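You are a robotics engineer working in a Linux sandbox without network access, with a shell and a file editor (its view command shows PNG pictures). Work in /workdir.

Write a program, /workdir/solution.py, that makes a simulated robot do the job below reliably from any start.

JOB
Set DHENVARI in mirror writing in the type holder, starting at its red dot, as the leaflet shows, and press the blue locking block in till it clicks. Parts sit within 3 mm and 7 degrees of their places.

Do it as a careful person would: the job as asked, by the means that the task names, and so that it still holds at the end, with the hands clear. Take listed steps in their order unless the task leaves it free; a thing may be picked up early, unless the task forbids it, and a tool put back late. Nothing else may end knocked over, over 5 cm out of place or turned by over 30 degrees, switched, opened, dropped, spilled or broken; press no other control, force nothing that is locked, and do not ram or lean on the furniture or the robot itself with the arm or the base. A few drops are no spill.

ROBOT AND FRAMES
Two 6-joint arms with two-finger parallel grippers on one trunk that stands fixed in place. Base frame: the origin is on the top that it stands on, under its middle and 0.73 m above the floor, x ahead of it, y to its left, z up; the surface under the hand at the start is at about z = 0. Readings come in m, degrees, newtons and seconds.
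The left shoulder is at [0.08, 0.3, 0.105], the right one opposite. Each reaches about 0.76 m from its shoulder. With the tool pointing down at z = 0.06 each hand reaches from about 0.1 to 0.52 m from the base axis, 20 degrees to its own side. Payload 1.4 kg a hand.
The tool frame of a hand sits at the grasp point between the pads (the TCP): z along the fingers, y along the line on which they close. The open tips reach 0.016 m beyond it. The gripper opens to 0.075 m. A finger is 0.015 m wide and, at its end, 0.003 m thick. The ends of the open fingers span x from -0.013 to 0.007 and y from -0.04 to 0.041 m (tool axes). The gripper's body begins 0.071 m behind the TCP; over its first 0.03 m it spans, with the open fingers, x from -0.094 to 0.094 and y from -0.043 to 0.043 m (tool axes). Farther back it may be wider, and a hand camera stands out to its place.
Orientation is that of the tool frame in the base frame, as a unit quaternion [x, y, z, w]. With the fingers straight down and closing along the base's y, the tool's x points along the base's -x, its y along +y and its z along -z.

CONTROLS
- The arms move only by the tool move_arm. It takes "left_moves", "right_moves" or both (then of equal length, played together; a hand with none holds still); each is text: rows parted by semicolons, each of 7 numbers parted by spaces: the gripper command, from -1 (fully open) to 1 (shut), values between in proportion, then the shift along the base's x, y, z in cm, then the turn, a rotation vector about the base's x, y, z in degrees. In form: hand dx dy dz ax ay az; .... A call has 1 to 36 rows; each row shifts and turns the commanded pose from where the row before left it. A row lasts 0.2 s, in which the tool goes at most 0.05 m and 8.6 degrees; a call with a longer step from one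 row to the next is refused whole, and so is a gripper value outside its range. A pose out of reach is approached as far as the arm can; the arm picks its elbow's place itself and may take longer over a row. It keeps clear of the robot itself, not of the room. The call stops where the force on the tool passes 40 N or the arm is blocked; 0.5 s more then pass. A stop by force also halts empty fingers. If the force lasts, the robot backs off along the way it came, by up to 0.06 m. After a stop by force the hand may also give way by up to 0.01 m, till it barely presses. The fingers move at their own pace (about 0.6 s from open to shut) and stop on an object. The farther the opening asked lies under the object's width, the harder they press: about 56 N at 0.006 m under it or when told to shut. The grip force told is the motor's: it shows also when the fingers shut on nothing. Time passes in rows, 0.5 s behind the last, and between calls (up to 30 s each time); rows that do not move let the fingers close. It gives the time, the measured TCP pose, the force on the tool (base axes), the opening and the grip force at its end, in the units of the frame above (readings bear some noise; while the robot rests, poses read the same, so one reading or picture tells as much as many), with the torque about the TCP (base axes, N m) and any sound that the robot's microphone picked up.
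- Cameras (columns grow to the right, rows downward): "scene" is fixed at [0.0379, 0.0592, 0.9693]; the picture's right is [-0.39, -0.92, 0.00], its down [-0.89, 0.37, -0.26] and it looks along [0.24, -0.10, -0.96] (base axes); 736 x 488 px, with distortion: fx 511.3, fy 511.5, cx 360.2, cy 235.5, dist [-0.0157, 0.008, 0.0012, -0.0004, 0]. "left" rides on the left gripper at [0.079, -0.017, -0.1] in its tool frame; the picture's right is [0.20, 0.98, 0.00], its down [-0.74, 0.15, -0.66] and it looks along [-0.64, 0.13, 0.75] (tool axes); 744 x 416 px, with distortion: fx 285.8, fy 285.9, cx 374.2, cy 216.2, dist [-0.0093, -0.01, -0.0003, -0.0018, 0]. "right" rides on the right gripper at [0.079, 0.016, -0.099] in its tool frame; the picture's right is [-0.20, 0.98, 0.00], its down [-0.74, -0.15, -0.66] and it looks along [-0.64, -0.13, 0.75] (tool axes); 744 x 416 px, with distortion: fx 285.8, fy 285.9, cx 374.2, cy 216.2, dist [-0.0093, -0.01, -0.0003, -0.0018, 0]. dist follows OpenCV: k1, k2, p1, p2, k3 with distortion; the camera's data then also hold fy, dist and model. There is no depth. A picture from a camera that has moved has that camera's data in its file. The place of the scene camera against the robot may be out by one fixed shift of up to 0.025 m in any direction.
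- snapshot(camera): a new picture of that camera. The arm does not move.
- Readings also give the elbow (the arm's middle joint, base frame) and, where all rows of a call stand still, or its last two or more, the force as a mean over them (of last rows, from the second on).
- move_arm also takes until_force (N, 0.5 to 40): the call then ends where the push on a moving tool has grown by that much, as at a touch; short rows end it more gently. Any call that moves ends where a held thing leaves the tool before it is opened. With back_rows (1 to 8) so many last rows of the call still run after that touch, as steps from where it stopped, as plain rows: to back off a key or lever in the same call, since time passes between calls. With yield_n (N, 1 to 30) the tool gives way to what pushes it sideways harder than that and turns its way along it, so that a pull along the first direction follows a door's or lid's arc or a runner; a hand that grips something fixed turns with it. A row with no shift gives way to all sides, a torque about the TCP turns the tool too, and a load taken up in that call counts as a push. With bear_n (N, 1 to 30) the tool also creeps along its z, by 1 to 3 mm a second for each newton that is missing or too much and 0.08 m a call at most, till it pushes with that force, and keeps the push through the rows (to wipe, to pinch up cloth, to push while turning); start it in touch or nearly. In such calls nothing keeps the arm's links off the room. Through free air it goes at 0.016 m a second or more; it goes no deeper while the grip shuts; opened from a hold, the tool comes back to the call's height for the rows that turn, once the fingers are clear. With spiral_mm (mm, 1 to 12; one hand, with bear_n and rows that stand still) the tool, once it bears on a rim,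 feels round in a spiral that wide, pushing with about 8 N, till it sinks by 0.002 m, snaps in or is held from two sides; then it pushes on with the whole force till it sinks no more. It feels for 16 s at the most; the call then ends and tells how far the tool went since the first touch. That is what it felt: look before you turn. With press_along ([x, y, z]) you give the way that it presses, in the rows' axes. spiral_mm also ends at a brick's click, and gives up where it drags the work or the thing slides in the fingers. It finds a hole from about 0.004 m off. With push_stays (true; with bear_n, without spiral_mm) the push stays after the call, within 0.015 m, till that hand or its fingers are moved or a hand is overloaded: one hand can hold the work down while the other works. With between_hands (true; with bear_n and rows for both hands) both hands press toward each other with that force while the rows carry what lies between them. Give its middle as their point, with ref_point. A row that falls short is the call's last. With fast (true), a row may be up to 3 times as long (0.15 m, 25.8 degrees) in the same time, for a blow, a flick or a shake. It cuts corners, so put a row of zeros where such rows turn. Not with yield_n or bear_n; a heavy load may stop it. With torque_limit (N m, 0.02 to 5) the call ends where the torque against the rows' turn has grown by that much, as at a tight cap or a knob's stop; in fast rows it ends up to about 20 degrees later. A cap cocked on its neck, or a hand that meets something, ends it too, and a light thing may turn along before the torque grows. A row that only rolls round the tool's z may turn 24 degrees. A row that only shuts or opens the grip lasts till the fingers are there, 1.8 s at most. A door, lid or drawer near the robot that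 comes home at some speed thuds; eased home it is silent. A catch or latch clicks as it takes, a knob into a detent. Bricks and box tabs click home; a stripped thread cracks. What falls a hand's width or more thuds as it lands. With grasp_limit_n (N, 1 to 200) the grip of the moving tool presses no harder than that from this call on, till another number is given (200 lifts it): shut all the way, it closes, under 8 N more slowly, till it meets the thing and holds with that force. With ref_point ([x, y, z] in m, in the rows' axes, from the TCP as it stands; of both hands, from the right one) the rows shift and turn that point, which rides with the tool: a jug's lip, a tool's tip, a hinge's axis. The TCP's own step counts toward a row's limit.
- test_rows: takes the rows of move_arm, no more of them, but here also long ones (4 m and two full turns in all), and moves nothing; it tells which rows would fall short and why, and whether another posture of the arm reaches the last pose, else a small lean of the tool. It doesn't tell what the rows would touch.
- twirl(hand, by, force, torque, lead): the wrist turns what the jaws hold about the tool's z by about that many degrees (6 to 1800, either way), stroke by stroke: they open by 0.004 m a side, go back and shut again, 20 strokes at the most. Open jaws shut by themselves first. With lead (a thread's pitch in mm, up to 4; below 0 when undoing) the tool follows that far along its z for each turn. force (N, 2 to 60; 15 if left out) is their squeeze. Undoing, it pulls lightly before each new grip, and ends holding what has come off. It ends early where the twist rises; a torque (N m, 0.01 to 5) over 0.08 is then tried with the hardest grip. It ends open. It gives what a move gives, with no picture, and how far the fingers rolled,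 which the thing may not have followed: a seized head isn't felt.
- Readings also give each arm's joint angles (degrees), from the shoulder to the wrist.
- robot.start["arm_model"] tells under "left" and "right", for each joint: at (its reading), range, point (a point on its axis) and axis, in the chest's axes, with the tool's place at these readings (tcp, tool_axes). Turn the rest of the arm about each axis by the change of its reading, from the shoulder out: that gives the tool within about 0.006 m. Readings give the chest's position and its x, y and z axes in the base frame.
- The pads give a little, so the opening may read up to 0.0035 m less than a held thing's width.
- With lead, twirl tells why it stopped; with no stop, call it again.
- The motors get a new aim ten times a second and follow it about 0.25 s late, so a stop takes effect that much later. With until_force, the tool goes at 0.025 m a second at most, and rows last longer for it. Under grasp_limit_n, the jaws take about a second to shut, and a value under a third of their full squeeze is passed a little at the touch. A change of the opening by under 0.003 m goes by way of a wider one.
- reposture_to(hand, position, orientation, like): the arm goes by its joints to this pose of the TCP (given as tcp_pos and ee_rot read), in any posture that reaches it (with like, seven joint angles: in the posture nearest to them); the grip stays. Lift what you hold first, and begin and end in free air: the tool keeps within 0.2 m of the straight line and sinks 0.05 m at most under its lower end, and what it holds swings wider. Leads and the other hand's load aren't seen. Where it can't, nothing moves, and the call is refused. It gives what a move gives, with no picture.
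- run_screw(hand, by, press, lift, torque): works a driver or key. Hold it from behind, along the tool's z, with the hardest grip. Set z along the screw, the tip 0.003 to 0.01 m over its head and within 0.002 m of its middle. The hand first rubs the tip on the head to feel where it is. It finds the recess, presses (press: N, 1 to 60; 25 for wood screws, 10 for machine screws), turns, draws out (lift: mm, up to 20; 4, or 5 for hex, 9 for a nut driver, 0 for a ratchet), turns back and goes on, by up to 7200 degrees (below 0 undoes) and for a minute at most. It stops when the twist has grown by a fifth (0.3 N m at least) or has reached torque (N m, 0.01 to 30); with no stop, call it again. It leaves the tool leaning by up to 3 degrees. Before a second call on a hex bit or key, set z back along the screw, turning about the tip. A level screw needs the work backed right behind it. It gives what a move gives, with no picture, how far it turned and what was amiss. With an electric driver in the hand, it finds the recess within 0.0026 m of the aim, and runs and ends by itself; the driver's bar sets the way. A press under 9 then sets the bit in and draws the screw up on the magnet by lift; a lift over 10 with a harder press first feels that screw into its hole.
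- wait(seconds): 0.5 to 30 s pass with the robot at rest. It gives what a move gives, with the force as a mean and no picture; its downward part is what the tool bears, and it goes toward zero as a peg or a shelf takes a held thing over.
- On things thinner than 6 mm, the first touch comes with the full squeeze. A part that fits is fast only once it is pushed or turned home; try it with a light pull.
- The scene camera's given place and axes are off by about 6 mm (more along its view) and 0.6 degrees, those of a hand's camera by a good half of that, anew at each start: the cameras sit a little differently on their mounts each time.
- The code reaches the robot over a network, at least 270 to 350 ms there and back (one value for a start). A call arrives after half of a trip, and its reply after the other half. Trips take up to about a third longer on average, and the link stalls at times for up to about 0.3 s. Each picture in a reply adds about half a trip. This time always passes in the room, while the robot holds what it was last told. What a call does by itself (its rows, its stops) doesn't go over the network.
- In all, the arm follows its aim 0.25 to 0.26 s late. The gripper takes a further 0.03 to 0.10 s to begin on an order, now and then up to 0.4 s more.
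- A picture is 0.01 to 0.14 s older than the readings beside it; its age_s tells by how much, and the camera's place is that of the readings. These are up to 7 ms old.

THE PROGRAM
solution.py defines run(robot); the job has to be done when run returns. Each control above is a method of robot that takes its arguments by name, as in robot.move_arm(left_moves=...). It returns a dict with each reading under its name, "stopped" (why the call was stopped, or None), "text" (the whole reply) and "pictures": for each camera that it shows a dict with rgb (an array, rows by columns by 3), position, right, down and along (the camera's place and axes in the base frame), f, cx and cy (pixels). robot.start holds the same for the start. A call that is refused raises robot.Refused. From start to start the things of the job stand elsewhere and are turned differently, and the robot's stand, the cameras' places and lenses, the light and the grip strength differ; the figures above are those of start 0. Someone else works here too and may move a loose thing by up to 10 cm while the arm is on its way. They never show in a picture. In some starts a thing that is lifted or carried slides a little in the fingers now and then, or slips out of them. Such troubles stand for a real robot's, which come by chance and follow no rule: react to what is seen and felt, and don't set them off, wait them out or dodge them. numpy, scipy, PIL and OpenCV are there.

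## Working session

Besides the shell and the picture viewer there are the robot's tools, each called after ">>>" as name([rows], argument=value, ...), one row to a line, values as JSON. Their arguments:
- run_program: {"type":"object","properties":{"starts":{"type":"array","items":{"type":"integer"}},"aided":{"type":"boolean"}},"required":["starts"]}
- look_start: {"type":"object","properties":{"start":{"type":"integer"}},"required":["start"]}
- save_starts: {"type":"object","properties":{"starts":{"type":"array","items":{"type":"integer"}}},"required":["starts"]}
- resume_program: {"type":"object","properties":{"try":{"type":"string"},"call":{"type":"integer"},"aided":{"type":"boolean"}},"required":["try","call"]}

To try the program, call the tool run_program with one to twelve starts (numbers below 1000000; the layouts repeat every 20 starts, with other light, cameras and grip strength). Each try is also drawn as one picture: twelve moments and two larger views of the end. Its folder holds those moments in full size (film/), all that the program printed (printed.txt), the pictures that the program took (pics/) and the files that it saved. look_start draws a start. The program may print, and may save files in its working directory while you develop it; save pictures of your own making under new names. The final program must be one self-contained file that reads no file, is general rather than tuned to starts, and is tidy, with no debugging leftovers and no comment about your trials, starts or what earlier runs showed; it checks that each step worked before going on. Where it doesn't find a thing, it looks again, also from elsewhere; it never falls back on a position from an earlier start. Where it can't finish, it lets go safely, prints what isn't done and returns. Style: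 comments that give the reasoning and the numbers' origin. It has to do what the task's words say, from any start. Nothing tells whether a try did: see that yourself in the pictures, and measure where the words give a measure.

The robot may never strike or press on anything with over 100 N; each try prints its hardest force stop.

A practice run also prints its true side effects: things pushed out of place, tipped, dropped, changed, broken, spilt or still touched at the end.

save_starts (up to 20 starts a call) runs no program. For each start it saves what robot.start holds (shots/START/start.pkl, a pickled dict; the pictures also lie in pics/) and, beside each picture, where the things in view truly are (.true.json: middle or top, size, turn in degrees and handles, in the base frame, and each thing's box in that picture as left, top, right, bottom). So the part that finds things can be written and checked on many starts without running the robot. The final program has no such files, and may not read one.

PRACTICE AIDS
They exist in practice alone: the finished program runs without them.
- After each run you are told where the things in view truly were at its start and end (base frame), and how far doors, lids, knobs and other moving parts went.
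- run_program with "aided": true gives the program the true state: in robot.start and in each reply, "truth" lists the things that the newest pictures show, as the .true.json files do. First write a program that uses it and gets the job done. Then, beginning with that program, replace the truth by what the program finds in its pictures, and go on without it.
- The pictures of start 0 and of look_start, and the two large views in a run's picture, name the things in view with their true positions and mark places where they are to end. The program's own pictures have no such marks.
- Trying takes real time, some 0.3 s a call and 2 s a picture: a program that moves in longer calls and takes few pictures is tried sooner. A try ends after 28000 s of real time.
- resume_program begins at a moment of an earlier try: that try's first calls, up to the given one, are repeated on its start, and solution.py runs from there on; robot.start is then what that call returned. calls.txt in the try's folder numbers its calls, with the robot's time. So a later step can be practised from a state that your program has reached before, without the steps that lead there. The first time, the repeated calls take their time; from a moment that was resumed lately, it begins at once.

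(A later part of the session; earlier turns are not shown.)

```bash
cd /workdir; cat src/d_parts.py
```

```text
# ------------------------------------------------------------------------------- the parts
READABLE = 0.3       # seen flatter than this cosine, a face is under 10 pixels high
GRAIN = 0.025        # a picture's noise, in the logarithm of its brightness
RELIEF = 1.4 * MM    # how far a letter stands over the dark shoulder of its slug


class Kind:
    """A sort of part. Its axes: x along the line of type, y up the letter, z out of the face."""

    def __init__(self, name, width, outlines=(), height=24, symmetric=False):
        self.name, self.symmetric = name, symmetric
        self.size = np.array([width, 20, height]) * MM
        self.relief = 0 if name == "block" else RELIEF
        # The face as a picture of 0.1 mm pixels, blurred as the cameras blur it.
        ink = np.zeros((281, 281), np.float32)
        cv2.fillPoly(ink, [np.round(np.reshape(o, (-1, 2)) * 10 + 140).astype(np.int32) for o in outlines], 1)
        self.ink = cv2.GaussianBlur(ink, (0, 0), 6)
        # Test points keep 1 mm from the face's edges, which glint.
        x, y = np.meshgrid(np.linspace(1 - width / 2, width / 2 - 1, width), np.linspace(-9, 9, 21))
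        self.face = np.stack([x.ravel(), y.ravel(), np.full(x.size, height / 2)], -1) * MM
        self.face_ink = self.ink_at(self.face)

    def ink_at(self, points):
        """How much of the letter (0 to 1) lies over these points of the part."""
        return sample(self.ink, points[..., :2] / MM * 10 + 140)


def oval(half_x, half_y):
    return [(half_x * np.cos(a), half_y * np.sin(a)) for a in np.arange(24) * 15 * DEG]


# Widths and mirrored letters (x, y, x, y, ... in mm), traced from pictures of the slugs.
SLUGS = {kind.name: kind for kind in [
    Kind("D", 15, [(5.8, 7.4, 0.5, 7.4, -2.3, 6.6, -4.4, 4.9, -5.6, 2.4, -5.9, 0, -5.6, -2.4, -4.4, -4.9, -2.3, -6.6,
                    0.5, -7.4, 5.8, -7.4),
                   (3.2, 4.6, -0.4, 4.3, -2.1, 3.1, -3, 1.2, -3, -1.2, -2.1, -3.1, -0.4, -4.3, 3.2, -4.6)]),
    Kind("H", 15, [(-6, 7.4, -6, -7.4, -3.2, -7.4, -3.2, -1.4, 3.2, -1.4, 3.2, -7.4, 6, -7.4, 6, 7.4, 3.2, 7.4,
                    3.2, 1.4, -3.2, 1.4, -3.2, 7.4)], symmetric=True),
    Kind("E", 13, [(-4.8, 7.4, -4.8, 4.6, 1.6, 4.6, 1.6, 1.35, -4.4, 1.35, -4.4, -1.35, 1.6, -1.35, 1.6, -4.6,
                    -4.8, -4.6, -4.8, -7.4, 4.8, -7.4, 4.8, 7.4)]),
    Kind("N", 15, [(6.3, 7.4, 3.7, 7.4, -3.6, -2.4, -3.6, 7.4, -6.3, 7.4, -6.3, -7.4, -3.7, -7.4, 3.6, 2.4,
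                    3.6, -7.4, 6.3, -7.4)], symmetric=True),
    Kind("V", 14, [(-5.6, 7.4, -0.5, -7.4, 0.5, -7.4, 5.6, 7.4, 2.9, 7.4, 0, -1.2, -2.9, 7.4)]),
    Kind("A", 16, [(-1, 7.4, -6.5, -7.4, -3.8, -7.4, -2.1, -3.4, 2.1, -3.4, 3.8, -7.4, 6.5, -7.4, 1, 7.4),
                   (0, 2.4, -1.1, -0.6, 1.1, -0.6)]),
    Kind("R", 14, [(5.3, 7.4, 0, 7.3, -2.3, 5.6, -3, 2.7, -1.6, -0.7, -5.5, -7.4, -2.4, -7.4, 1.6, -1.6, 2.6, -1.6,
                    2.6, -7.4, 5.3, -7.4), (2.6, 4.7, 0.7, 4.5, -0.1, 3.1, 0.7, 1.7, 2.6, 1.3)]),
    Kind("I", 8, [(-1.5, 7.4, -1.5, -7.4, 1.5, -7.4, 1.5, 7.4)], symmetric=True),
    Kind("O", 16, [oval(6.7, 7.4), oval(3.9, 4.4)], symmetric=True),
    Kind("S", 13, [(-3.9, 6.6, -4.7, 5.7, -4.5, 2.8, -0.4, 4.6, 1.1, 4.3, 1.7, 3.5, 0.7, 2.2, -4, -0.5, -5.1, -3.1,
                    -4.4, -5.3, -3.3, -6.4, -0.5, -7.3, 1.9, -7.3, 3.9, -6.6, 4.7, -5.7, 4.5, -2.8, 0.4, -4.6,
                    -1.1, -4.3, -1.7, -3.5, -0.7, -2.2, 4, 0.5, 5.1, 3.1, 4.4, 5.3, 3.3, 6.4, 0.5, 7.3, -1.9, 7.3)],
         symmetric=True)]}
BLOCK = Kind("block", 18, height=21, symmetric=True)
UNREAD = [Kind("?", 8), Kind("?", 14)]   # slugs whose letter has not been seen yet
FACE_UP, FACE_DOWN = np.eye(3), rot([np.pi, 0, 0])
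RESTS = [FACE_UP, rot([0, 90 * DEG, 0]), rot([90 * DEG, 0, 0])]   # the ways for a plain box to rest


class Part:
    """A part as last seen. The distance of that sighting tells how exact it is."""

    def __init__(self, kind, pose, distance=np.inf):
        self.kind, self.pose, self.distance = kind, pose, distance
        # One picture tells a letter that stands face up on level ground; all else takes several.
        self.sure = kind.name in SLUGS and self.upright() and ground(pose.p) <= BOARD_TOP
        self.shy = False   # whether it has failed to show in the hand's shadow although it was there

    def corners(self):
        return self.pose.apply(corners(self.kind.size))

    def upright(self):
        """Whether its face looks up (within 25 degrees)."""
        return self.pose.R[2, 2] > 0.9

    def leaning(self):
        """Whether it rests on no face, by more than pictures may be out."""
        return np.abs(self.pose.R[2]).max() < np.cos(12 * DEG)

    def on_type(self):
        """Whether it has fallen on top of the set type."""
        return self.pose.p[2] > TYPE_TOP

    def both_ways(self):
        """The same box with either end as its face."""
        return [Part(self.kind, self.pose * Pose(R=turn), self.distance) for turn in (FACE_UP, FACE_DOWN)]


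def half_height(kind, R):
    return np.abs(R[..., 2, :]) @ kind.size / 2


def settled(R):
    """The axes of a box that has dropped onto its face that was nearest to level."""
    return levelling(max([*R.T, *-R.T], key=lambda axis: axis[2]), UP) @ R


def over_holder(points):
    return (np.abs(points[..., :2]) < HOLDER_HALF).all(-1)


def over_handle(points, wider=0.0):
    x, y = points[..., 0], np.abs(points[..., 1])
    return (x > HANDLE_X[0]) & (x < HANDLE_X[1] + wider) & (y < HANDLE_HALF_Y + wider)


def depth_in_board(points):
    """How far these places lie inside the board's outline."""
    x, y = points[..., 0], np.abs(points[..., 1])
    return np.minimum(np.minimum(x - BOARD_X[0], BOARD_X[1] - x), BOARD_HALF_Y - y)


def ground(points):
    """Height of the surface that would bear a part at these places (known to some 3 mm)."""
    in_slot = (np.abs(points[..., :2]) < (3 * MM, SLOT_HALF[1])).all(-1)
    on_holder = over_holder(points) | over_handle(points, -3 * MM)
    return np.select([in_slot, on_holder, depth_in_board(points) > -3 * MM], [SLOT_FLOOR, HOLDER_TOP, BOARD_TOP], 0.0)


def bears(level, points):
    """Whether a part could rest at that height there: on the ground or, if it was dropped, on the set type."""
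    return (np.abs(points[..., :2]) < SLOT_HALF).all(-1) if level == TYPE_TOP else ground(points) == level


def behind_holder(points, eye):
    """Whether the holder's top hides these points."""
    below = HOLDER_TOP - points[..., 2:]
    crossing = points + (eye - points) * below / (eye[2] - points[..., 2:])
    return (below[..., 0] > 2 * MM) & over_holder(crossing) & (np.abs(crossing[..., :2]) > SLOT_HALF).any(-1)


LEVELS = (0.0, BOARD_TOP, SLOT_FLOOR, HOLDER_TOP, TYPE_TOP)
# A box's twelve edges: the signs of their two faces, and five points on each (in sizes).
EDGE_FACES = np.array([e for e in itertools.product((-1, 0, 1), repeat=3) if e.count(0) == 1])
EDGE_POINTS = EDGE_FACES[:, None] / 2 + (EDGE_FACES == 0)[:, None] * np.linspace(-0.38, 0.38, 5)[:, None]
SLIDE_AND_TURN = np.array([[MM, 0, 0, 0, 0, 0], [0, MM, 0, 0, 0, 0], [0, 0, 0, 0, 0, 5 * DEG]])


def letter_patterns():
    """Every letter at every 10 degrees on a common grid of 1 mm: the ink and the face's area."""
    x, y = np.meshgrid(*[np.arange(-10, 11) * MM] * 2)
    grid = np.stack([x.ravel(), y.ravel(), np.zeros(x.size)], -1)
    names = [(kind, rot_z(step * 10 * DEG)) for kind in SLUGS.values() for step in range(36)]
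    area = np.array([(np.abs(grid @ R) < kind.size / 2 - 0.4 * MM).all(-1) for kind, R in names], np.float32)
    ink = np.array([kind.ink_at(grid @ R) for kind, R in names])
    ink = (ink - (ink * area).sum(1, keepdims=True) / area.sum(1, keepdims=True)) * area
    return names, ink / norm(ink)[:, None], area


PATTERN_NAMES, PATTERN_INK, PATTERN_AREA = letter_patterns()


def refine(finders, kind, pose, freedoms=SLIDE_AND_TURN, steps=(1, 0.5, 0.25, 0.12), cost=None):
    """Climbs to the best score in these pictures by ever smaller steps: score and part."""
    moves = np.array(list(itertools.product((0, -1, 1), repeat=len(freedoms)))) @ freedoms
    for step in steps:
        for _ in range(5):
            p = pose.p + step * moves[:, :3]
            R = Rotation.from_rotvec(step * moves[:, 3:]).as_matrix() @ pose.R
            scores = sum(finder.score(kind, p, R) for finder in finders) - (cost(p, R) if cost else 0)
            best = np.argmax(scores)
            pose = Pose(p[best], R[best])
            if best == 0:
                break
    return scores[best], Part(kind, pose, min(norm(pose.p - finder.view.pose.p) for finder in finders))


def best_fit(finders, guesses):
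    """Refines each guess (kind, pose) roughly and the best one fully."""
    _, part = max((refine(finders, *guess, steps=(1, 0.5)) for guess in guesses), key=lambda fit: fit[0])
    return refine(finders, part.kind, part.pose, steps=(0.25, 0.12))[1]


def plain_box(finders, pixel, kinds, rests):
    """The best box near this pixel of the first picture, judged by its edges alone, or None."""
    span = np.arange(-len(finders), len(finders) + 1) * 3 * MM
    shifts = np.array([(x, y, 0) for x in span for y in span])
    guesses = []
    for level, kind, rest in itertools.product(LEVELS, kinds, rests):
        centres = finders[0].view.on_plane(pixel, level + half_height(kind, rest)) + shifts
        if bears(level, centres).any():
            R = np.repeat([rot_z(step * 15 * DEG) @ rest for step in range(12)], len(shifts), 0)
            p = np.tile(centres, (12, 1))
            scores = sum(finder.outline_score(kind, p, R, reach=2.5) for finder in finders)
            guesses += [(scores[i], kind, Pose(p[i], R[i])) for i in np.argsort(-scores)[:3]]
    guesses = [guess[1:] for guess in sorted(guesses, key=lambda guess: -guess[0])[:6 * len(finders)]]
    return best_fit(finders, guesses) if guesses else None


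def leaning_box(finders, near, kinds):
    """The best box near a place, however it is turned: many random guesses, the best bred ever closer."""
    random, fits = np.random.default_rng(0), []
    for kind in kinds:
        p, turns = near + random.normal(0, 1, (6000, 3)) * (4, 4, 6) * MM, Rotation.random(6000, random)
        for spread in np.geomspace(1, 0.08, 9):
            scores = sum(finder.outline_score(kind, p, turns.as_matrix(), 1.2 + 1.5 * spread) for finder in finders)
            best = np.argsort(-scores)[:int(4 + 40 * spread)].repeat(40)
            steps = random.normal(0, spread, (len(best), 6)) * (np.arange(len(best)) % 40 > 0)[:, None]
            p, turns = p[best] + steps[:, :3] * 2 * MM, Rotation.from_rotvec(steps[:, 3:] * 12 * DEG) * turns[best]
        box = Part(kind, Pose(p[0], turns[0].as_matrix()))
        fits.append((kind, box.pose if box.leaning() else Pose(box.pose.p, settled(box.pose.R))))
    return best_fit(finders, fits)


def likeliest_box(finders, part):
    """The box that these pictures from several sides show about where a part was seen, or None."""
    def quality(box):
        return np.median([finder.scores(box)[1] for finder in finders]) if box else 0

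    kinds = [BLOCK] if part.kind is BLOCK else UNREAD
    # A millimetre cannot be seen, so on the board the block is taken to stand unless it is clearly low.
    rests = RESTS[:2] if part.kind is BLOCK and depth_in_board(part.pose.p) > 0 else RESTS
    level = plain_box(finders, finders[0].view.project(part.pose.p), kinds, rests)
    free = leaning_box(finders, part.pose.p, kinds)
    # A part scores 0.5 to 0.8 and a reflection up to 0.35. More freedom gains up to 0.17 by itself.
    if quality(free) > max(0.48, quality(level) + (0.05 if free.leaning() else 0.2)):
        return free
    return level if quality(level) > 0.42 else None


def read_letter(finders, box, kinds):
    """The slug in this box: one of these kinds if its letter shows, else unread, its likelier end as the face."""
    # Each picture's pose is a millimetre or two off, so the letter may be that far from its place.
    shifts = np.array(list(itertools.product(np.arange(-3, 4) * 0.6 * MM, repeat=2)))
    guesses = []
    for kind, turn in itertools.product(kinds, Rotation.create_group("O").as_matrix()):
        R = box.pose.R @ turn
        pose = Pose(box.pose.p + (half_height(kind, R) - half_height(box.kind, box.pose.R)) * UP, R)
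        # Edges alone now and then mix up sides that differ by 4 to 6 mm, and a glint is like an I.
        misfit = np.abs(np.abs(turn) @ kind.size - box.kind.size).max() / MM
        if misfit < 6.5:
            p, R = pose.p + shifts @ R[:, :2].T, np.tile(R, (len(shifts), 1, 1))
            match = max(finder.letter_score(kind, p, R).max() for finder in finders)
            guesses.append((match - 0.08 * (misfit > 3) - 0.07 * (kind.name == "I"), Part(kind, pose, box.distance)))
    if not guesses:
        return box
    match, part = max(guesses, key=lambda guess: guess[0])
    log("letter", part.kind.name, round(match, 2), part.pose.p / MM, part.pose.R[:, 2], [("%.2f %.2f %.2f" % (finder.facing(part.pose), *finder.scores(part))) for finder in finders])
    if match > 0.82:   # plain faces reach 0.7 with what they mirror
        return refine(finders, part.kind, part.pose)[1] if part.upright() else part

    def likelihood(end):
        if max(finder.facing(end.pose) for finder in finders) < READABLE:
            return 0.75   # an end that nobody saw is likelier than one that could not be read
        matches = [match for match, guess in guesses if guess.pose.R[:, 2] @ end.pose.R[:, 2] > 0.9]
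        return max(matches, default=0) - end.upright()

    return max(box.both_ways(), key=likelihood)


class PartFinder:
    """Finds and measures parts in one picture whose camera pose is known."""

    def __init__(self, view):
        self.view = view
        self.colour = cv2.GaussianBlur(view.log_colour(), (0, 0), 0.7)
        self.light = np.log(cv2.GaussianBlur(view.rgb.astype(np.float32).mean(-1), (0, 0), 0.6) + 40)
        # The board is grey, so its red-to-blue ratio is the picture's colour cast.
        warmth = self.colour[..., 0] - self.colour[..., 2]
        board = np.stack(np.meshgrid(np.linspace(*BOARD_X, 30), np.linspace(-1, 1, 80) * BOARD_HALF_Y, BOARD_TOP), -1)
        board = board[view.sees(board) & (ground(board) == BOARD_TOP)]
        cast = np.median(sample(warmth, view.project(board))) if len(board) > 20 else 0
        warmth -= cast
        # In that logarithmic ratio brass lies at 0.4 to 1.2, the block at -0.7 to -1.2 and
        # bare steel above -0.3. The handle is told from brass by its lack of green.
        redness = self.colour[..., 0] - self.colour[..., 1]
        self.brass = np.clip((warmth - 0.1) / 0.3, 0, 1) * (redness < 0.2 + 0.25 * warmth)
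        # In the hand's shadow the block is nearly black, and only a smaller offset keeps its hue.
        red, green, blue = np.moveaxis(cv2.GaussianBlur(view.log_colour(4), (0, 0), 0.9), -1, 0)
        cold = np.maximum(-warmth, np.minimum(blue - red, 2 * (blue - green)) + cast - 0.15)
        self.blue = np.clip((cold - 0.25) / 0.4, 0, 1)

    def outline_score(self, kind, p, R, reach=1.2):
        """For each pose, how well the box's edges lie on the picture's (0 to 1)."""
        view = self.view
        eye = np.einsum("nji,nj->ni", R, view.pose.p - p)
        facing = (eye[:, None] * EDGE_FACES > kind.size / 2).sum(-1)   # 1: outline, 2: inner edge
        body = EDGE_POINTS * (kind.size - kind.relief * UP) - kind.relief / 2 * UP
        points = p[:, None, None] + body @ R.transpose(0, 2, 1)[:, None]
        pixels = view.project(points)
        along = pixels[:, :, -1] - pixels[:, :, 0]
        length = norm(along) + 1e-6
        normal = along[..., ::-1] * (1, -1) / length[..., None]
        normal *= np.sign((normal * (pixels[:, :, 2] - view.project(p)[:, None])).sum(-1, keepdims=True))
        step = reach * normal[:, :, None]
        contrast = ((sample(self.colour, pixels + step) - sample(self.colour, pixels - step)) ** 2).mean(-1)
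        stuff = self.blue if kind is BLOCK else self.brass
        filled = sample(stuff, pixels - 1.5 * step) - sample(stuff, pixels + 1.5 * step)
        inside = ((pixels > 2) & (pixels < np.array(self.light.shape[::-1]) - 3)).all(-1)
        visible = sample(view.free, pixels + step) * inside * ~behind_holder(points, view.pose.p) * length[..., None]
        edges, rim = visible * (facing > 0)[..., None], visible * (facing == 1)[..., None]
        # A contrast of 0.25 counts half; the added pixels make a mostly hidden box score low.
        return (0.6 * (edges * contrast / (contrast + 0.25 ** 2)).sum((1, 2)) / (edges.sum((1, 2)) + 30)
                + 0.4 * (rim * filled).sum((1, 2)) / (rim.sum((1, 2)) + 30))

    def facing(self, pose):
        """The cosine of the angle under which a part's face is seen."""
        toward = self.view.pose.p - pose.p
        return pose.R[:, 2] @ toward / norm(toward)

    def letter_score(self, kind, p, R):
        """For each pose, the correlation of the face with the letter (0 if mostly hidden)."""
        if kind.name not in SLUGS or self.facing(Pose(p[0], R[0])) < READABLE:
            return np.zeros(len(p))
        points = p[:, None] + kind.face @ R.transpose(0, 2, 1)
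        # A slanted ray that misses the letter's top meets its flank, the shoulder or what lies behind.
        ray = (p[0] - self.view.pose.p) @ R[0]
        below = kind.face + kind.relief * ray / max(-ray[2], 0.3 * norm(ray))
        flank = kind.ink_at(below)
        shown = np.maximum(kind.face_ink, 0.6 * flank)
        on_slug = (np.abs(below) < kind.size / 2 - 0.9 * MM)[:, :2].all(-1) | (kind.face_ink > 0.8)
        if R[0, 2, 2] < 0.5:   # the flanks of a lying letter catch the light from above, and are left out
            on_slug &= flank < kind.face_ink + 0.3
        visible = self.view.sees(points, 1)
        weight = visible * on_slug * 1.0
        # The hand's shadow often lies across the face, so a slope is taken off with the mean.
        slope = weight[..., None] * (kind.face / kind.face[-1])
        inverse = np.linalg.inv(slope.transpose(0, 2, 1) @ slope + 1e-3 * np.eye(3))
        light, ink = [values - (slope @ inverse @ (values[:, None] @ slope).transpose(0, 2, 1))[..., 0]
                      for values in (sample(self.light, self.view.project(points)) * weight, shown * weight)]
        match = (light * ink).sum(1) / (np.sqrt((light ** 2).sum(1) + GRAIN ** 2 * weight.sum(1)) * norm(ink) + 1e-6)
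        return match * min(visible[0].mean() / 0.7, 1)   # alike for all, or poses would flee from the fingers

    def score(self, kind, p, R):
        """For each pose, outline and letter together; the letter tells more, so it counts twice."""
        # An I fits a stroke of most other letters too, so its match counts for less.
        return self.outline_score(kind, p, R) + (1.7 if kind.name == "I" else 2) * self.letter_score(kind, p, R)

    def scores(self, part):
        """The letter's and the outline's score of one part."""
        arguments = (part.kind, part.pose.p[None], part.pose.R[None])
        return self.letter_score(*arguments)[0], self.outline_score(*arguments)[0]

    def shows(self, part):
        """Whether the picture bears out a part that is expected there."""
        letter, outline = self.scores(part)
        # The right letter scores over 0.8 unless it is shaded. Neighbours in the row hide the outline.
        if part.kind.name in SLUGS and part.upright() and self.facing(part.pose) > READABLE + 0.15:
            return letter > 0.8 or (letter > 0.65 and outline > 0.55)
        return outline > 0.45

    def standing_slug(self, blob):
        """The best match for a slug that stands face up in this blob of pixels, or None."""
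        outline = cv2.convexHull(blob.astype(np.int32))
        covered = cv2.fillConvexPoly(np.zeros_like(self.light), outline, 1)
        cv2.polylines(covered, [outline], True, 1, 7)
        guesses = []
        for level in LEVELS:
            # Seen from any side, a point low inside the slug lies behind brass.
            spots = self.view.on_plane(outline[:, 0], level + 7 * MM)
            low, high = spots.min(0), spots.max(0)
            if norm(high - low) > 0.25:
                continue
            x, y = np.meshgrid(*[np.arange(low[i] - 13 * MM, high[i] + 14 * MM, MM) for i in (0, 1)])
            plane = np.stack([x, y, np.full(x.shape, level + 24 * MM)], -1)
            centres = plane[10:-10, 10:-10] - 12 * MM * UP
            possible = bears(level, centres) & (sample(covered, self.view.project(centres - 5 * MM * UP)) > 0)
            if not possible.any():
                continue
            windows = np.lib.stride_tricks.sliding_window_view(sample(self.light, self.view.project(plane)), (21, 21))
            light, centres = windows[possible].reshape(-1, 441) - np.mean(self.light), centres[possible]
            area = PATTERN_AREA.sum(1)
            spread = light ** 2 @ PATTERN_AREA.T - (light @ PATTERN_AREA.T) ** 2 / area
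            match = light @ PATTERN_INK.T / np.sqrt(np.maximum(spread, 0) + GRAIN ** 2 * area)
            for first in range(0, len(PATTERN_NAMES), 36):
                place, turn = np.unravel_index(np.argmax(match[:, first:first + 36]), (len(match), 36))
                kind, R = PATTERN_NAMES[first + turn]
                guesses.append((match[place, first + turn], kind, Pose(centres[place], R)))
        guesses = [guess[1:] for guess in sorted(guesses, key=lambda guess: -guess[0])[:4] if guess[0] > 0.6]
        return best_fit([self], guesses) if guesses else None

    def blobs(self, mask):
        """Pixels of each patch that is about as large as a part and lies in front of the rail."""
        mask = cv2.morphologyEx(mask.astype(np.uint8), cv2.MORPH_CLOSE, np.ones((5, 5)))
        count, labels, stats, centres = cv2.connectedComponentsWithStats(mask)
        for i in range(1, count):
            spot = self.view.on_plane(centres[i], BOARD_TOP + 12 * MM)
            distance = norm(spot - self.view.pose.p)
            area = stats[i, cv2.CC_STAT_AREA] * (distance / self.view.focal[0] / MM) ** 2
            # The smallest face has 160 square mm, and shadow may take two thirds of its colour.
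            if distance < 0.3 and spot[0] < RAIL_X + 15 * MM and area > 45 and stats[i, cv2.CC_STAT_AREA] > 80:
                yield np.argwhere(labels == i)[:, ::-1].astype(float)

    def find_all(self, known, thorough):
        """Every part in the picture besides the known ones; on the handle only in a thorough search."""
        search = self.view.at(self.view.pose)
        search.free = self.view.free.copy()
        # The rail, the leaflet behind it, the board's sides and the handle have colours like brass.
        coloured = np.argwhere(np.maximum(self.brass, self.blue) > 0.5)
        if len(coloured) == 0:
            return []
        table, low, high = (self.view.on_plane(coloured[:, ::-1], height) for height in (0, BOARD_TOP, RAIL_TOP))
        behind = np.maximum(low[:, 0], high[:, 0]) > RAIL_X - 1.5 * MM
        side = (depth_in_board(table) > -1.5 * MM) & (depth_in_board(low) < 1.5 * MM)
        handle = over_handle((low + high) / 2, 2.5 * MM) & (not thorough)
        search.free[tuple(coloured[behind | side | handle].T)] = 0
        found = []
        if all(part.kind is not BLOCK for part in known):
            blobs = self.blobs(self.blue * search.free > 0.5)
            boxes = [plain_box([self], blob.mean(0), [BLOCK], RESTS) for blob in blobs]
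            found = [box for box in boxes if self.plausible(box)]
        for part in known:
            search.hide(part.corners(), 3)
        for _ in range(3):   # parts that overlap in the picture come off one at a time
            new = [self.slug_in(blob) for blob in self.blobs(self.brass * search.free > 0.5)]
            new = [part for part in new if part and all(norm(part.pose.p - old.pose.p) > 7 * MM for old in found)]
            for part in new:
                search.hide(part.corners(), 3)
            found += new
            if not new:
                break
        return found

    def plausible(self, box):
        """Edges alone tell little, so a box has to be wholly in view. On the holder it may lean, and fit worse."""
        return (box is not None and self.scores(box)[1] > (0.4 if ground(box.pose.p) > BOARD_TOP else 0.6)
                and self.view.sees(box.pose.apply(corners(box.kind.size + 4 * MM))).all())

    def slug_in(self, blob):
        """The slug in this blob: read if it stands face up, else as a plain box; or None."""
        part = self.standing_slug(blob)
        if part:
            letter, outline = self.scores(part)
            # Half a letter can pass for another, and any stroke for an I.
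            stroke = part.kind.name == "I"
            whole = self.view.sees(part.pose.apply(part.kind.face * (2.5 if stroke else 1.15, 1.1, 1))).all()
            if letter > 0.82 and outline > (0.45 if stroke else 0.3 if letter < 0.93 else 0.1):
                return part if whole else None
        box = plain_box([self], blob.mean(0), UNREAD, RESTS)
        return box if self.plausible(box) else None
```

```bash
cd /workdir; cat src/e_plan.py src/f_move.py
```

```text
# ------------------------------------------------------------------------------- planning
FULLY_OPEN = 75 * MM
HOVER = 66 * MM                           # height of the lowest point in transit: 18 mm over the set type
PAD = np.array([-1.5, 0, 9]) * MM         # middle of the pads' gripping end, in tool axes
SHALLOW_TIPS = HOLDER_TOP - SLOT_FLOOR + 3 * MM   # tips this high on a part stay clear of the holder
STEEPEST = 42 * DEG                       # beyond this tilt the gripper's body would meet the table
SHOULDER_SWEEP = 63 * MM                  # how far a shoulder juts out from its arm's first axis
TYPE_AXES = rot_z(-90 * DEG)              # letters stand up toward the handle
SPOTS = np.array([(x, y * 0.05, 0) for x in (-0.125, -0.065, -0.02, 0.025, 0.07) for y in range(-6, 7)])


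def finger_section(z):
    """A finger's extent in x and its thickness at this z of the tool."""
    return [np.interp(-z, -FINGER_SECTIONS[:, 0], column) for column in FINGER_SECTIONS.T[1:]]


def gripper_points():
    """Points on the shut gripper (tool axes), the side each opens to, and the room each needs."""
    rows = []
    for z in np.array([16, 12, 8, 4, 0, -5, -11, -18, -26, -35, -44, -54, -66]) * MM:
        x0, x1, thick = finger_section(z)
        count = min(int((x1 - x0) / (4.5 * MM)) + 2, 7)
        rows += [(x, side * y, z, side, max(-z, 0) / 15)
                 for x in np.linspace(x0, x1, count) for y in (0, thick) for side in (-1, 1)]
    # Out of the cameras' sight, each finger has a heel that is the first to meet the table.
    rows += [(x * MM, side * y * MM, z * MM, side, 3 * MM) for x, z in ((-96, -52), (-72, -42))
             for y in (0, 14, 27) for side in (-1, 1)]
    across = np.linspace(-46, 46, 7) * MM
    rows += [(x * MM, y, -68 * MM, 0, 4 * MM) for x in (-94, -75, -55, -30, 5) for y in across]
    rows += [(x * MM, y, z * MM, 0, 4 * MM) for x, z in ((94, -85), (62, -80), (100, -110), (-94, -105), (-90, -170))
             for y in across]
    rows = np.array(rows)
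    return rows[:, :3], rows[:, 3:4] * (0, 0.5, 0), rows[:, 4]


GRIPPER_POINTS, GRIPPER_SIDES, GRIPPER_ROOM = gripper_points()
PAD_OUTLINE = np.array([(x, 0, z) for z in np.arange(-15, 17) * MM for x in finger_section(z)[:2]])


def lowest_point(R, held=None):
    """Height of the lowest point of the gripper and its load over the TCP."""
    points = GRIPPER_POINTS if held is None else np.vstack([GRIPPER_POINTS, held.corners()])
    return (points @ R[2]).min()


def lowest_fingertip(R):
    return (GRIPPER_POINTS[GRIPPER_POINTS[:, 2] > 0] @ R[2]).min()


def hovering(tool, held=None):
    """The pose over this one at the height of transit."""
    return Pose((*tool.p[:2], HOVER - lowest_point(tool.R, held)), tool.R)


class Room:
    """Boxes that the gripper must keep out of; their sizes include the room to be left."""

    def __init__(self, robot_frame, parts):
        def upright(x, y, top, room):
            return Pose((np.mean(x), np.mean(y), 0)), np.array([np.ptp(x), np.ptp(y), 2 * top]) / 2 + room

        boxes = [upright((-1, 1), (-1, 1), 0, 1 * MM),
                 upright(BOARD_X, (-BOARD_HALF_Y, BOARD_HALF_Y), BOARD_TOP, 1.4 * MM),
                 upright(*np.outer(HOLDER_HALF, (-1, 1)), SLOT_FLOOR, 1.4 * MM),
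                 upright(HANDLE_X, (-HANDLE_HALF_Y, HANDLE_HALF_Y), HOLDER_TOP, 2 * MM),
                 upright((RAIL_X, BOARD_X[1]), (-BOARD_HALF_Y, BOARD_HALF_Y), RAIL_TOP, 2 * MM),
                 # The leaflet leans back by 27 degrees from behind the rail; cloths lie beside it.
                 (Pose((BOARD_X[1], 0, 0), rot([0, 25 * DEG, 0])) * Pose((0.5, 0, 0)), (0.5, 1, 1))]
        (outer_x, outer_y), (inner_x, inner_y) = HOLDER_HALF, SLOT_HALF
        for side in (-1, 1):   # the holder's four walls round the slot
            boxes += [upright((side * inner_x, side * outer_x), (-outer_y, outer_y), HOLDER_TOP, 1.4 * MM),
                      upright((-outer_x, outer_x), (side * inner_y, side * outer_y), HOLDER_TOP, 1.4 * MM)]
        boxes += [(robot_frame * Pose((0.015, 0, 0)), (0.052, 0.052, 0.3))]   # the scene camera's mast
        boxes += [(part.pose, part.kind.size / 2 + 2.5 * MM) for part in parts]
        self.parts = list(parts)
        self.feet = robot_frame.apply([(0.06, 0.3, 0), (0.06, -0.3, 0)])      # the arms' first axes
        self.centres = np.array([pose.p for pose, _ in boxes])
        self.axes = np.array([pose.R for pose, _ in boxes])
        self.halves = np.array([half for _, half in boxes])

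    def distances(self, points, feet=True):
        """Each point's distance from the nearest box or from the arms' shoulders (negative inside)."""
        beyond = np.abs((points - self.centres[:, None]) @ self.axes) - self.halves[:, None]
        boxes = (norm(np.maximum(beyond, 0)) + np.minimum(beyond.max(-1), 0)).min(0)
        shoulders = norm((points - self.feet[:, None])[..., :2]).min(0) - SHOULDER_SWEEP
        return np.minimum(boxes, shoulders) if feet else boxes

    def clearance(self, tool, jaws, feet=True):
        """The least distance of the gripper from the boxes, at this pose and opening."""
        return (self.distances(tool.apply(GRIPPER_POINTS + jaws * GRIPPER_SIDES), feet) - GRIPPER_ROOM).min()

    def free_spots(self):
        """Level places to put a part down on, well apart from the other parts."""
        spots = SPOTS + ground(SPOTS)[:, None] * UP
        ring = np.array([rot_z(step * 45 * DEG)[:, 0] for step in range(8)]) * 22 * MM
        level = (ground(spots[:, None] + ring) == spots[:, 2:]).all(1) & (spots[:, 2] <= BOARD_TOP)
        return [spot for spot in spots[level] if all(norm((part.pose.p - spot)[:2]) > 45 * MM for part in self.parts)]


class Grasp:
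    """One way for an arm to hold a part."""

    def __init__(self, arm, part, tool, tilt):
        self.arm, self.tool, self.tilt = arm, tool, tilt
        self.held = Part(part.kind, tool.inverse() * part.pose)
        self.axis = np.argmax(np.abs(self.held.pose.R[1]))   # the part's axis that the jaws close along
        self.width = part.kind.size[self.axis]
        self.span = np.ptp(self.held.corners()[:, 1])        # more than the width if the grasp is skew
        self.jaws = self.span + 14 * MM                      # 7 mm a side allow for the arm's errors
        self.for_slot = self.axis == 1 and part.upright() and abs(tilt) < 35 * DEG
        self.goal = None   # the (spot, yaw, tilt) to put the part down with; None for the slot
        self.lean = 1      # toward which of the slot's walls the part will lean

    @classmethod
    def square(cls, arm, part, axis, side, tilt):
        """The grasp with the jaws along one of the part's level axes."""
        kind, pose = part.kind, part.pose
        closing = side * pose.R[:, axis]
        R = pointing_down(np.arctan2(-closing[0], closing[1]), tilt)
        foot, p = pose.p[2] - half_height(kind, pose.R), pose.p - R @ PAD
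        p[2] = max(p[2], foot + 2.5 * MM - lowest_fingertip(R))
        if cls(arm, part, Pose(p, R), tilt).for_slot:
            # No finger may stand out beyond the side (+x) that is to meet the slug before it.
            p[2] = foot + SHALLOW_TIPS - lowest_fingertip(R)
            fingers = PAD_OUTLINE @ R.T + p - pose.p
            fingers = fingers[fingers[:, 2] < foot + 24.5 * MM - pose.p[2]] @ pose.R[:, 0]
            beyond = fingers.max() - kind.size[0] / 2 + (2 if kind is BLOCK else 0.5) * MM
            p -= np.clip(beyond, 0, kind.size[0] / 2 + 2 * MM) * pose.R[:, 0]   # but the pads must stay on it
        return cls(arm, part, Pose(p, R), tilt)

    def toward(self, goal):
        """The same grasp for putting the part down with this goal."""
        other = copy.copy(self)
        other.goal = goal
        return other

    def style(self):
        """What tells this grasp from the others of the same part."""
        return (self.arm.hand, self.held.kind.name, *np.round(self.held.pose.R.ravel(), 1))

    def trouble(self, room, tool, spare):
        """The cost of having the part at this tool pose and the opening to use, or None if it cannot be done."""
        margin = self.arm.margin(tool)
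        if margin < spare or self.arm.margin(hovering(tool, self.held)) < spare:
            return None
        for play, cost in ((14 * MM, 0), (8 * MM, 3)):
            if room.clearance(tool, self.span + play) > 0:
                return cost + max(1 - margin / (12 * DEG), 0), self.span + play
        return None

    def reaches_slot(self, place):
        """Whether the arm can go through all of the seating; chooses the side to lean to."""
        def margin(lean):
            # The outermost poses of Typesetter.seat, and the way in and out.
            poses = [seating_pose(self.held, place, *step) for step in
                     ((-3 * lean, 8, 0, 6 * lean), (14 * lean, 8, -2, 6 * lean), (0, 8, 0, 0, 3), (0, -14, 0, 0, 3),
                      (0, 0, -30), (0, -3, 0, 0, 1.5))]
            return min(self.arm.margin(pose) for pose in poses + [hovering(poses[0], self.held), hovering(poses[-1])])

        if not self.for_slot:
            return False
        self.lean = 1 if margin(1) > min(margin(-1), 10 * DEG) else -1
        return margin(self.lean) > 4 * DEG


def seating_pose(held, place, x, y, z, across=0.0, along=0.0):
    """The tool's pose with the part's foot so many mm from its place, its top leaning by degrees to +x and +y."""
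    foot = Pose(-held.kind.size[2] / 2 * UP)
    R = rot(np.array([-along, across, 0]) * DEG) @ TYPE_AXES
    return Pose(place + foot.p + np.array([x, y, z]) * MM, R) * (held.pose * foot).inverse()


def put_pose(held, spot, yaw, tilt):
    """The tool's pose that has the held part on the spot."""
    R = pointing_down(yaw, tilt)
    return Pose(spot + half_height(held.kind, R @ held.pose.R) * UP - R @ held.pose.p, R)


def plan_move(arms, room, part, place, failed):
    """The first move on the best way to get a part into the slot at place (None: just face up).

    A hand rolls only 236 degrees, and each arm reaches only some of the slot, so a part may
    have to be put down and taken anew. A lying part is stood up by taking it with the hand
    tilted one way and putting it down tilted the other. Returns the grasp, or None if there is
    no way. Grasps count as the more awkward the more often their style is listed in failed."""
    queue, order, done = [], itertools.count(), set()
    kind, spots = part.kind, room.free_spots()

    # The cheapest way is found by Dijkstra's search over three steps: rest, take and put.
    def push(cost, step, *arguments):
        heapq.heappush(queue, (cost, next(order), step, arguments))

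    def rest(cost, pose, first):
        if place is None and pose.R[2, 2] > 0.9:
            return first
        for arm, axis, side, tilt in itertools.product(arms, range(3), (1, -1), (0, 14, -14, 27, -27, 41, -41)):
            if abs(pose.R[2, axis]) < 0.5:
                push(cost + abs(tilt) / 14, take, pose, (arm, axis, side, tilt * DEG), first)

    def take(cost, pose, choice, first):
        arm, axis, side, tilt = choice
        key = (arm.hand, axis, side, tilt, *np.round(pose.R[2]))
        if key in done:
            return None
        grasp = Grasp.square(arm, Part(kind, pose), axis, side, tilt)
        trouble = grasp.trouble(room, grasp.tool, (8 if first else 4) * DEG)
        if trouble:
            done.add(key)
            cost, grasp.jaws = cost + trouble[0] + 4 * failed.count(grasp.style()) ** 2, trouble[1]
            if place is not None and grasp.reaches_slot(place):
                push(cost, lambda _: first or grasp)
            # Every further move is one more chance to drop the part, so it counts the most.
            tilts = [tilt] + ([tilt - np.sign(tilt) * 90 * DEG] if abs(tilt) > 35 * DEG else [])
            for spot, step, new_tilt in itertools.product(spots, range(12), tilts):
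                way = norm(spot - pose.p) + norm(spot[:2] - (-0.05, 0))
                push(cost + 10 + 3 * way, put, grasp, (spot, step * 30 * DEG, new_tilt), first)

    def put(cost, grasp, goal, first):
        spot, yaw, tilt = goal
        pose = put_pose(grasp.held, spot, yaw, tilt) * grasp.held.pose
        key = (*spot, *np.round(pose.R.ravel(), 1))
        # A part let go a few degrees short of upright drops onto its foot.
        goal = (spot, yaw, np.clip(tilt, -STEEPEST, STEEPEST))
        trouble = key not in done and grasp.trouble(room, put_pose(grasp.held, *goal), 8 * DEG)
        if trouble:
            done.add(key)
            push(cost + trouble[0], rest, pose, first or grasp.toward(goal))

    for turn in range(1 + kind.symmetric):
        push(0, rest, part.pose * Pose(R=rot_z(turn * np.pi)), None)
    while queue and queue[0][0] < 70:   # some four moves
        cost, _, step, arguments = heapq.heappop(queue)
        result = step(cost, *arguments)
        if result:
            return result
    return None


def plan_aside(room, grasp, near):
    """The nearest free place for a held part, the same way up as it was taken: (spot, yaw, tilt), or None."""
    for spot in sorted(room.free_spots(), key=lambda spot: norm(spot - near) + norm(spot[:2] - (-0.05, 0)) / 2):
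        goals = [(spot, step * 30 * DEG, grasp.tilt) for step in range(12)]
        troubles = [grasp.trouble(room, put_pose(grasp.held, *goal), 8 * DEG) or (np.inf,) for goal in goals]
        if min(troubles)[0] < 1:
            return goals[troubles.index(min(troubles))]
    return None


def plan_rescue(arms, room, part, failed):
    """Gets a part out of the way or out of a tight corner with any grasp at all, even a skew one."""
    points = part.corners()
    flattest = part.pose.R[:, np.argmin(np.abs(part.pose.R[2]))]
    options = []
    # How many mm the tips reach below the part's top, and at what cost. A leaning part is pointed at the top.
    depths = {17: 0, 13: 0.6, 9: 1.5} if part.leaning() else {10: 0, 5: 1.7}
    for arm, step, tilt in itertools.product(arms, range(36), (0, -14, 14, -27, 27, -38, 35)):
        R = pointing_down(np.arctan2(flattest[1], flattest[0]) + step * 10 * DEG, tilt * DEG)
        ways = []
        for aside, depth in itertools.product((0, -4, 4), depths):
            tool = Pose(part.pose.p - R @ PAD + np.cross(R[:, 1], UP) * aside * MM, R)
            tool.p[2] = max(points[:, 2].max() - depth * MM, points[:, 2].min() + 2.5 * MM) - lowest_fingertip(R)
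            grasp = Grasp(arm, part, tool, tilt * DEG)
            if arm.margin(tool) < 4 * DEG or arm.margin(arm.overhead(tool, grasp.held)) < 4 * DEG:
                continue
            grasp.jaws = grasp.span + 7 * MM
            free = min(room.clearance(tool, grasp.jaws, feet=not arm.at_foot(tool)) / MM, 2)
            skew = np.arccos(min(abs(grasp.held.pose.R[1, grasp.axis]), 1)) / DEG
            cost = skew / 25 + abs(aside) / 5 + abs(tilt) / 100 + depths[depth] + failed.count(grasp.style()) - free
            ways += [(cost, grasp)] if free > -2 else []
        options += sorted(ways, key=lambda way: way[0])[:1]
    grasps = (grasp for _, grasp in sorted(options, key=lambda option: option[0]) if grasp.arm.clears_foot(grasp.tool))
    for grasp in itertools.islice(grasps, 10):
        goal = plan_aside(room, grasp, part.pose.p)
        if goal:
            return grasp.toward(goal)
    return None


# ------------------------------------------------------------------------------- moving
class Setback(Exception):
    """A step did not turn out as it should; the part is looked for and tried again."""


class NoWay(Setback):
    """An arm cannot get to a pose, and has not set out for it."""


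# The joints' friction holds the arm up to 0.7 degrees short of its aim. A dying shake about
# the aim (degrees, times a weight for each joint) leaves it within about 0.5 mm instead.
SHAKE = np.outer([1.6, -1.4, 1.2, -1.0, 0.8, -0.6, 0.4, 0], [0.5, 1, -1, 0.8, 0.7, 0.7]) * DEG


class Arm:
    """One arm: keeps track of what it was told, moves it and tells where it truly is."""

    def __init__(self, robot, hand):
        self.robot, self.hand = robot, hand
        self.model = ArmModel(robot.start, hand)
        self.touch_up = Pose()       # what the latest picture adds to the calibrated model
        self.jaws = FULLY_OPEN       # the opening asked for
        self.held = None             # the part between the fingers, in tool axes
        self.droop = np.zeros(6)     # how far from its aim the arm comes to rest
        self.aim_unsure = False      # after a stop, it is not known how far the rows got
        self.clicked = False         # whether the last thing heard was a catch taking, not letting go
        self.read(robot.start)
        self.aim = self.home = self.q

    def read(self, reply):
        """Takes over the readings of a reply."""
        turn = Rotation.from_quat(reply[self.hand + "_ee_rot"]).as_matrix()
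        self.q = self.model.solve(Pose(reply[self.hand + "_tcp_pos"], turn))
        self.opening = reply[self.hand + "_opening"]
        self.force = reply[self.hand + "_wrist_force"][2]
        for sound in re.findall("snap|click|pop", str(reply.get("heard"))):
            self.clicked = sound != "pop"

    def lost_hold(self):
        """Whether the jaws have shut farther than the pads' give (3.5 mm, data sheet) can explain."""
        return self.opening < self.held.kind.size.min() - 3.5 * MM

    def pose(self):
        """Where the tool truly is in the kit's frame."""
        return self.touch_up * self.model.true_pose(self.q)

    def pose_at(self, aim):
        """Where the tool would come to rest with this aim."""
        return self.touch_up * self.model.true_pose(aim + self.droop)

    def aimed_pose(self):
        return self.pose_at(self.aim)

    def margin(self, pose):
        return self.model.margin(self.model.true_solve(pose, with_sag=False))

    def joints(self, pose):
        """The aim with which the tool comes to rest at this pose."""
        q = self.model.true_solve(self.touch_up.inverse() * pose)
        if self.model.margin(q) < -1 * DEG:
            raise NoWay(f"the {self.hand} arm cannot reach a pose")
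        return q - self.droop

    def line(self, *legs):
        """Joint angles along straight legs, each given as (tool pose, rows)."""
        path, start = [], self.aimed_pose()
        for end, rows in legs:
            twist = end.minus(start)
            rows = max(rows, int(norm(twist[:3]) / 0.025 + 1), int(norm(twist[3:]) / (5 * DEG) + 1))
            path += [self.joints(start.moved(twist * (row + 1) / rows)) for row in range(rows)]
            start = end
        return path

    def rows(self, path):
        """The robot's rows for these joint angles, and whether they are too long for plain ones."""
        poses = [self.model.read_pose(q) for q in [self.aim] + path]
        steps = np.array([after.minus(before) for before, after in zip(poses, poses[1:])])
        rows = np.c_[np.full(len(steps), 1 - 2 * self.jaws / FULLY_OPEN), steps[:, :3] * 100, steps[:, 3:] / DEG]
        text = ";".join(" ".join(f"{value:.4f}" for value in row) for row in rows)
        # A plain row may be 0.05 m and 8.6 degrees long.
        fast = bool(norm(steps[:, :3]).max() > 0.048 or norm(steps[:, 3:]).max() > 8.4 * DEG)
        return {self.hand + "_moves": text}, fast

    def play(self, path, settle=0.0):
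        """Moves through the joint angles, a row each, then shakes with that strength."""
        path = list(path) + (list(path[-1] + settle * SHAKE) if settle else [])
        low, high = self.model.range.T   # an aim beyond a stop would be cut short unnoticed
        path = [np.clip(q, low + 0.2 * DEG, high - 0.2 * DEG) for q in path]
        for first in range(0, len(path), 36):   # as many rows as a call takes
            rows, fast = self.rows(path[first:first + 36])
            try:
                reply = self.robot.move_arm(**rows, fast=fast)
            except self.robot.Refused as refusal:
                raise Setback(f"a move was refused: {refusal}") from refusal
            self.read(reply)
            self.aim = path[first:first + 36][-1]
            log("play", self.hand, len(path), "t", reply["clock"], "tcp", self.pose().p * 1e3, "off", self.pose().minus(self.aimed_pose()) / np.r_[[MM] * 3, [DEG] * 3], "F", reply[self.hand + "_wrist_force"], "op", self.opening, reply["stopped"] or "")
            # A row that falls short ends the call like a stop, and the aim stays where the arm got to.
            stop = reply["stopped"] or next((reply[key] for key in reply if "out of reach" in key), None)
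            if stop:
                self.aim, self.aim_unsure = self.q - self.droop, True
                raise Setback(f"the {self.hand} arm was stopped: {stop}")
            if self.held and self.lost_hold():
                raise Setback("it has slipped out of the fingers")
        miss = self.q - self.aim - self.droop
        if settle >= 1 and (self.aim_unsure or np.abs(miss).max() > 3 * DEG):   # more than weight and friction do
            self.aim, self.aim_unsure = self.q - self.droop, False
        elif settle >= 1:
            self.droop += 0.6 * miss

    def move(self, *legs, settle=0.0):
        self.play(self.line(*legs), settle)

    def set_jaws(self, opening):
        """Asks for an opening, and gives the one that is reached."""
        self.jaws = min(opening, FULLY_OPEN)
        self.play([self.aim])
        return self.opening

    def at_foot(self, tool):
        """Whether the shoulder is in the way of an upright hand, which needs 50 to 60 mm at its narrow side."""
        return norm((tool.p - self.model.true_foot())[:2]) < SHOULDER_SWEEP + 60 * MM

    def overhead(self, tool, held=None):
        """The pose at the height of transit from which the hand comes down to this one."""
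        if self.at_foot(tool):   # the wrist swings the fingers in under the shoulder
            tool = self.model.true_pose(self.model.true_solve(tool) - 20 * DEG * np.eye(6)[3])
        return hovering(tool, held)

    def clears_foot(self, tool):
        """Whether the hand can come down to this pose; at the foot only the robot knows its own shape well enough."""
        if not self.at_foot(tool):
            return True
        way = list(np.linspace(self.aim, self.joints(self.overhead(tool)), 9)[1:])
        aims = [self.joints(tool.shifted(height * UP)) + shake for height in (20 * MM, 0) for shake in SHAKE[:2]]
        # The robot goes by its motors, so the joints' true angles are tried as well.
        reply = self.robot.test_rows(**self.rows(way + aims + [self.model.bent(q) for q in aims])[0])
        log("test", tool.p / MM, reply["text"][:150])
        short = re.findall(r"\d+", reply["text"].split("(")[0])
        return all(int(row) < len(way) for row in short)

    def rising(self):
        """The way up to the height of transit."""
        here = self.aimed_pose()
        rise = hovering(here, self.held).p[2] - here.p[2]
        if rise < 4 * MM:
            return []
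        over = self.overhead(here, self.held)
        if self.at_foot(here):   # the fingers swing out only once they are over the part
            return self.line((here.shifted(min(rise, 20 * MM) * UP), 2), (over, 4), (over, 1))
        with contextlib.suppress(NoWay):
            return self.line((here.shifted(0.2 * rise * UP), 1), (over, 2), (over, 1))
        # With a joint at its end, the arm can still be raised as a whole from the shoulder.
        lever = norm((self.model.read_pose(self.aim).p - self.model.points[1])[:2])
        return [self.aim - share * rise / lever * np.eye(6)[1] for share in (0.2, 0.6, 1, 1)]

    def arc(self, start, end, inward, upward):
        """Joint angles from one posture to another, no lower than the height of transit; or None."""
        twist = self.model.read_pose(end).minus(self.model.read_pose(start))
        # Up to 60 mm or 18 degrees a row, with a gentle start and end.
        way = norm(twist[:3]) + 2 * abs(inward) + 2 * upward
        rows = int(1.5 * max(way / 0.055, np.abs(end - start).sum() / (22 * DEG))) + 2
        path = []
        for share in (1 - np.cos(np.linspace(0, np.pi, rows + 1)[1:-1])) / 2:
            pose = self.pose_at(start + share * (end - start))
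            toward = (self.model.true_foot() - pose.p) * (1, 1, 0)
            pose.p[2] = max(pose.p[2], hovering(pose, self.held).p[2])
            pose.p += np.sin(np.pi * share) * (inward * toward / norm(toward) + upward * UP)
            q = self.model.true_solve(self.touch_up.inverse() * pose)
            if q[2] < NEARLY_STRAIGHT - 2 * DEG:
                return None
            path.append(np.clip(q - self.droop, *self.model.range.T))
        return path + [end]

    def freest_way(self, start, end, room):
        """The arc between two postures that keeps the clearest of things, or None if all would touch."""
        def clearance(q):
            pose = self.pose_at(q)
            free = room.clearance(pose, self.jaws)
            return min(free, room.distances(pose.apply(self.held.corners())).min()) if self.held else free

        # No way can be asked to be freer than its ends are.
        enough = min(clearance(start), clearance(end), 12 * MM)
        best, best_free = None, min(enough - 2 * MM, -2 * MM)
        for bulge in ((0, 0), (0.04, 0), (-0.04, 0), (0, 0.04), (0.08, 0), (-0.08, 0), (0.06, 0.06), (0.13, 0)):
            path = self.arc(start, end, *bulge)
            free = min(map(clearance, path)) if path else -np.inf
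            if free > best_free + MM:
                best, best_free = path, free
            if best_free > enough - 2 * MM:
                break
        return best

    def travel(self, goal, room, jaws=None):
        """Rises, then goes to a pose at or over the height of transit, if need be by way of the home posture."""
        if self.aim_unsure:
            self.play(self.rising() or [self.aim], settle=1)
        if jaws is not None:
            self.play(self.rising())   # the fingers open only once they are clear of everything
            self.jaws = min(jaws, FULLY_OPEN)
        path = self.rising()
        start, end = path[-1] if path else self.aim, self.joints(goal)
        legs = [self.freest_way(start, end, room)]
        if not all(legs):
            legs = [self.freest_way(start, self.home, room), self.freest_way(self.home, end, room)]
        if not all(legs):
            raise NoWay(f"the {self.hand} arm has no free way")
        self.play(sum(legs, path))
```

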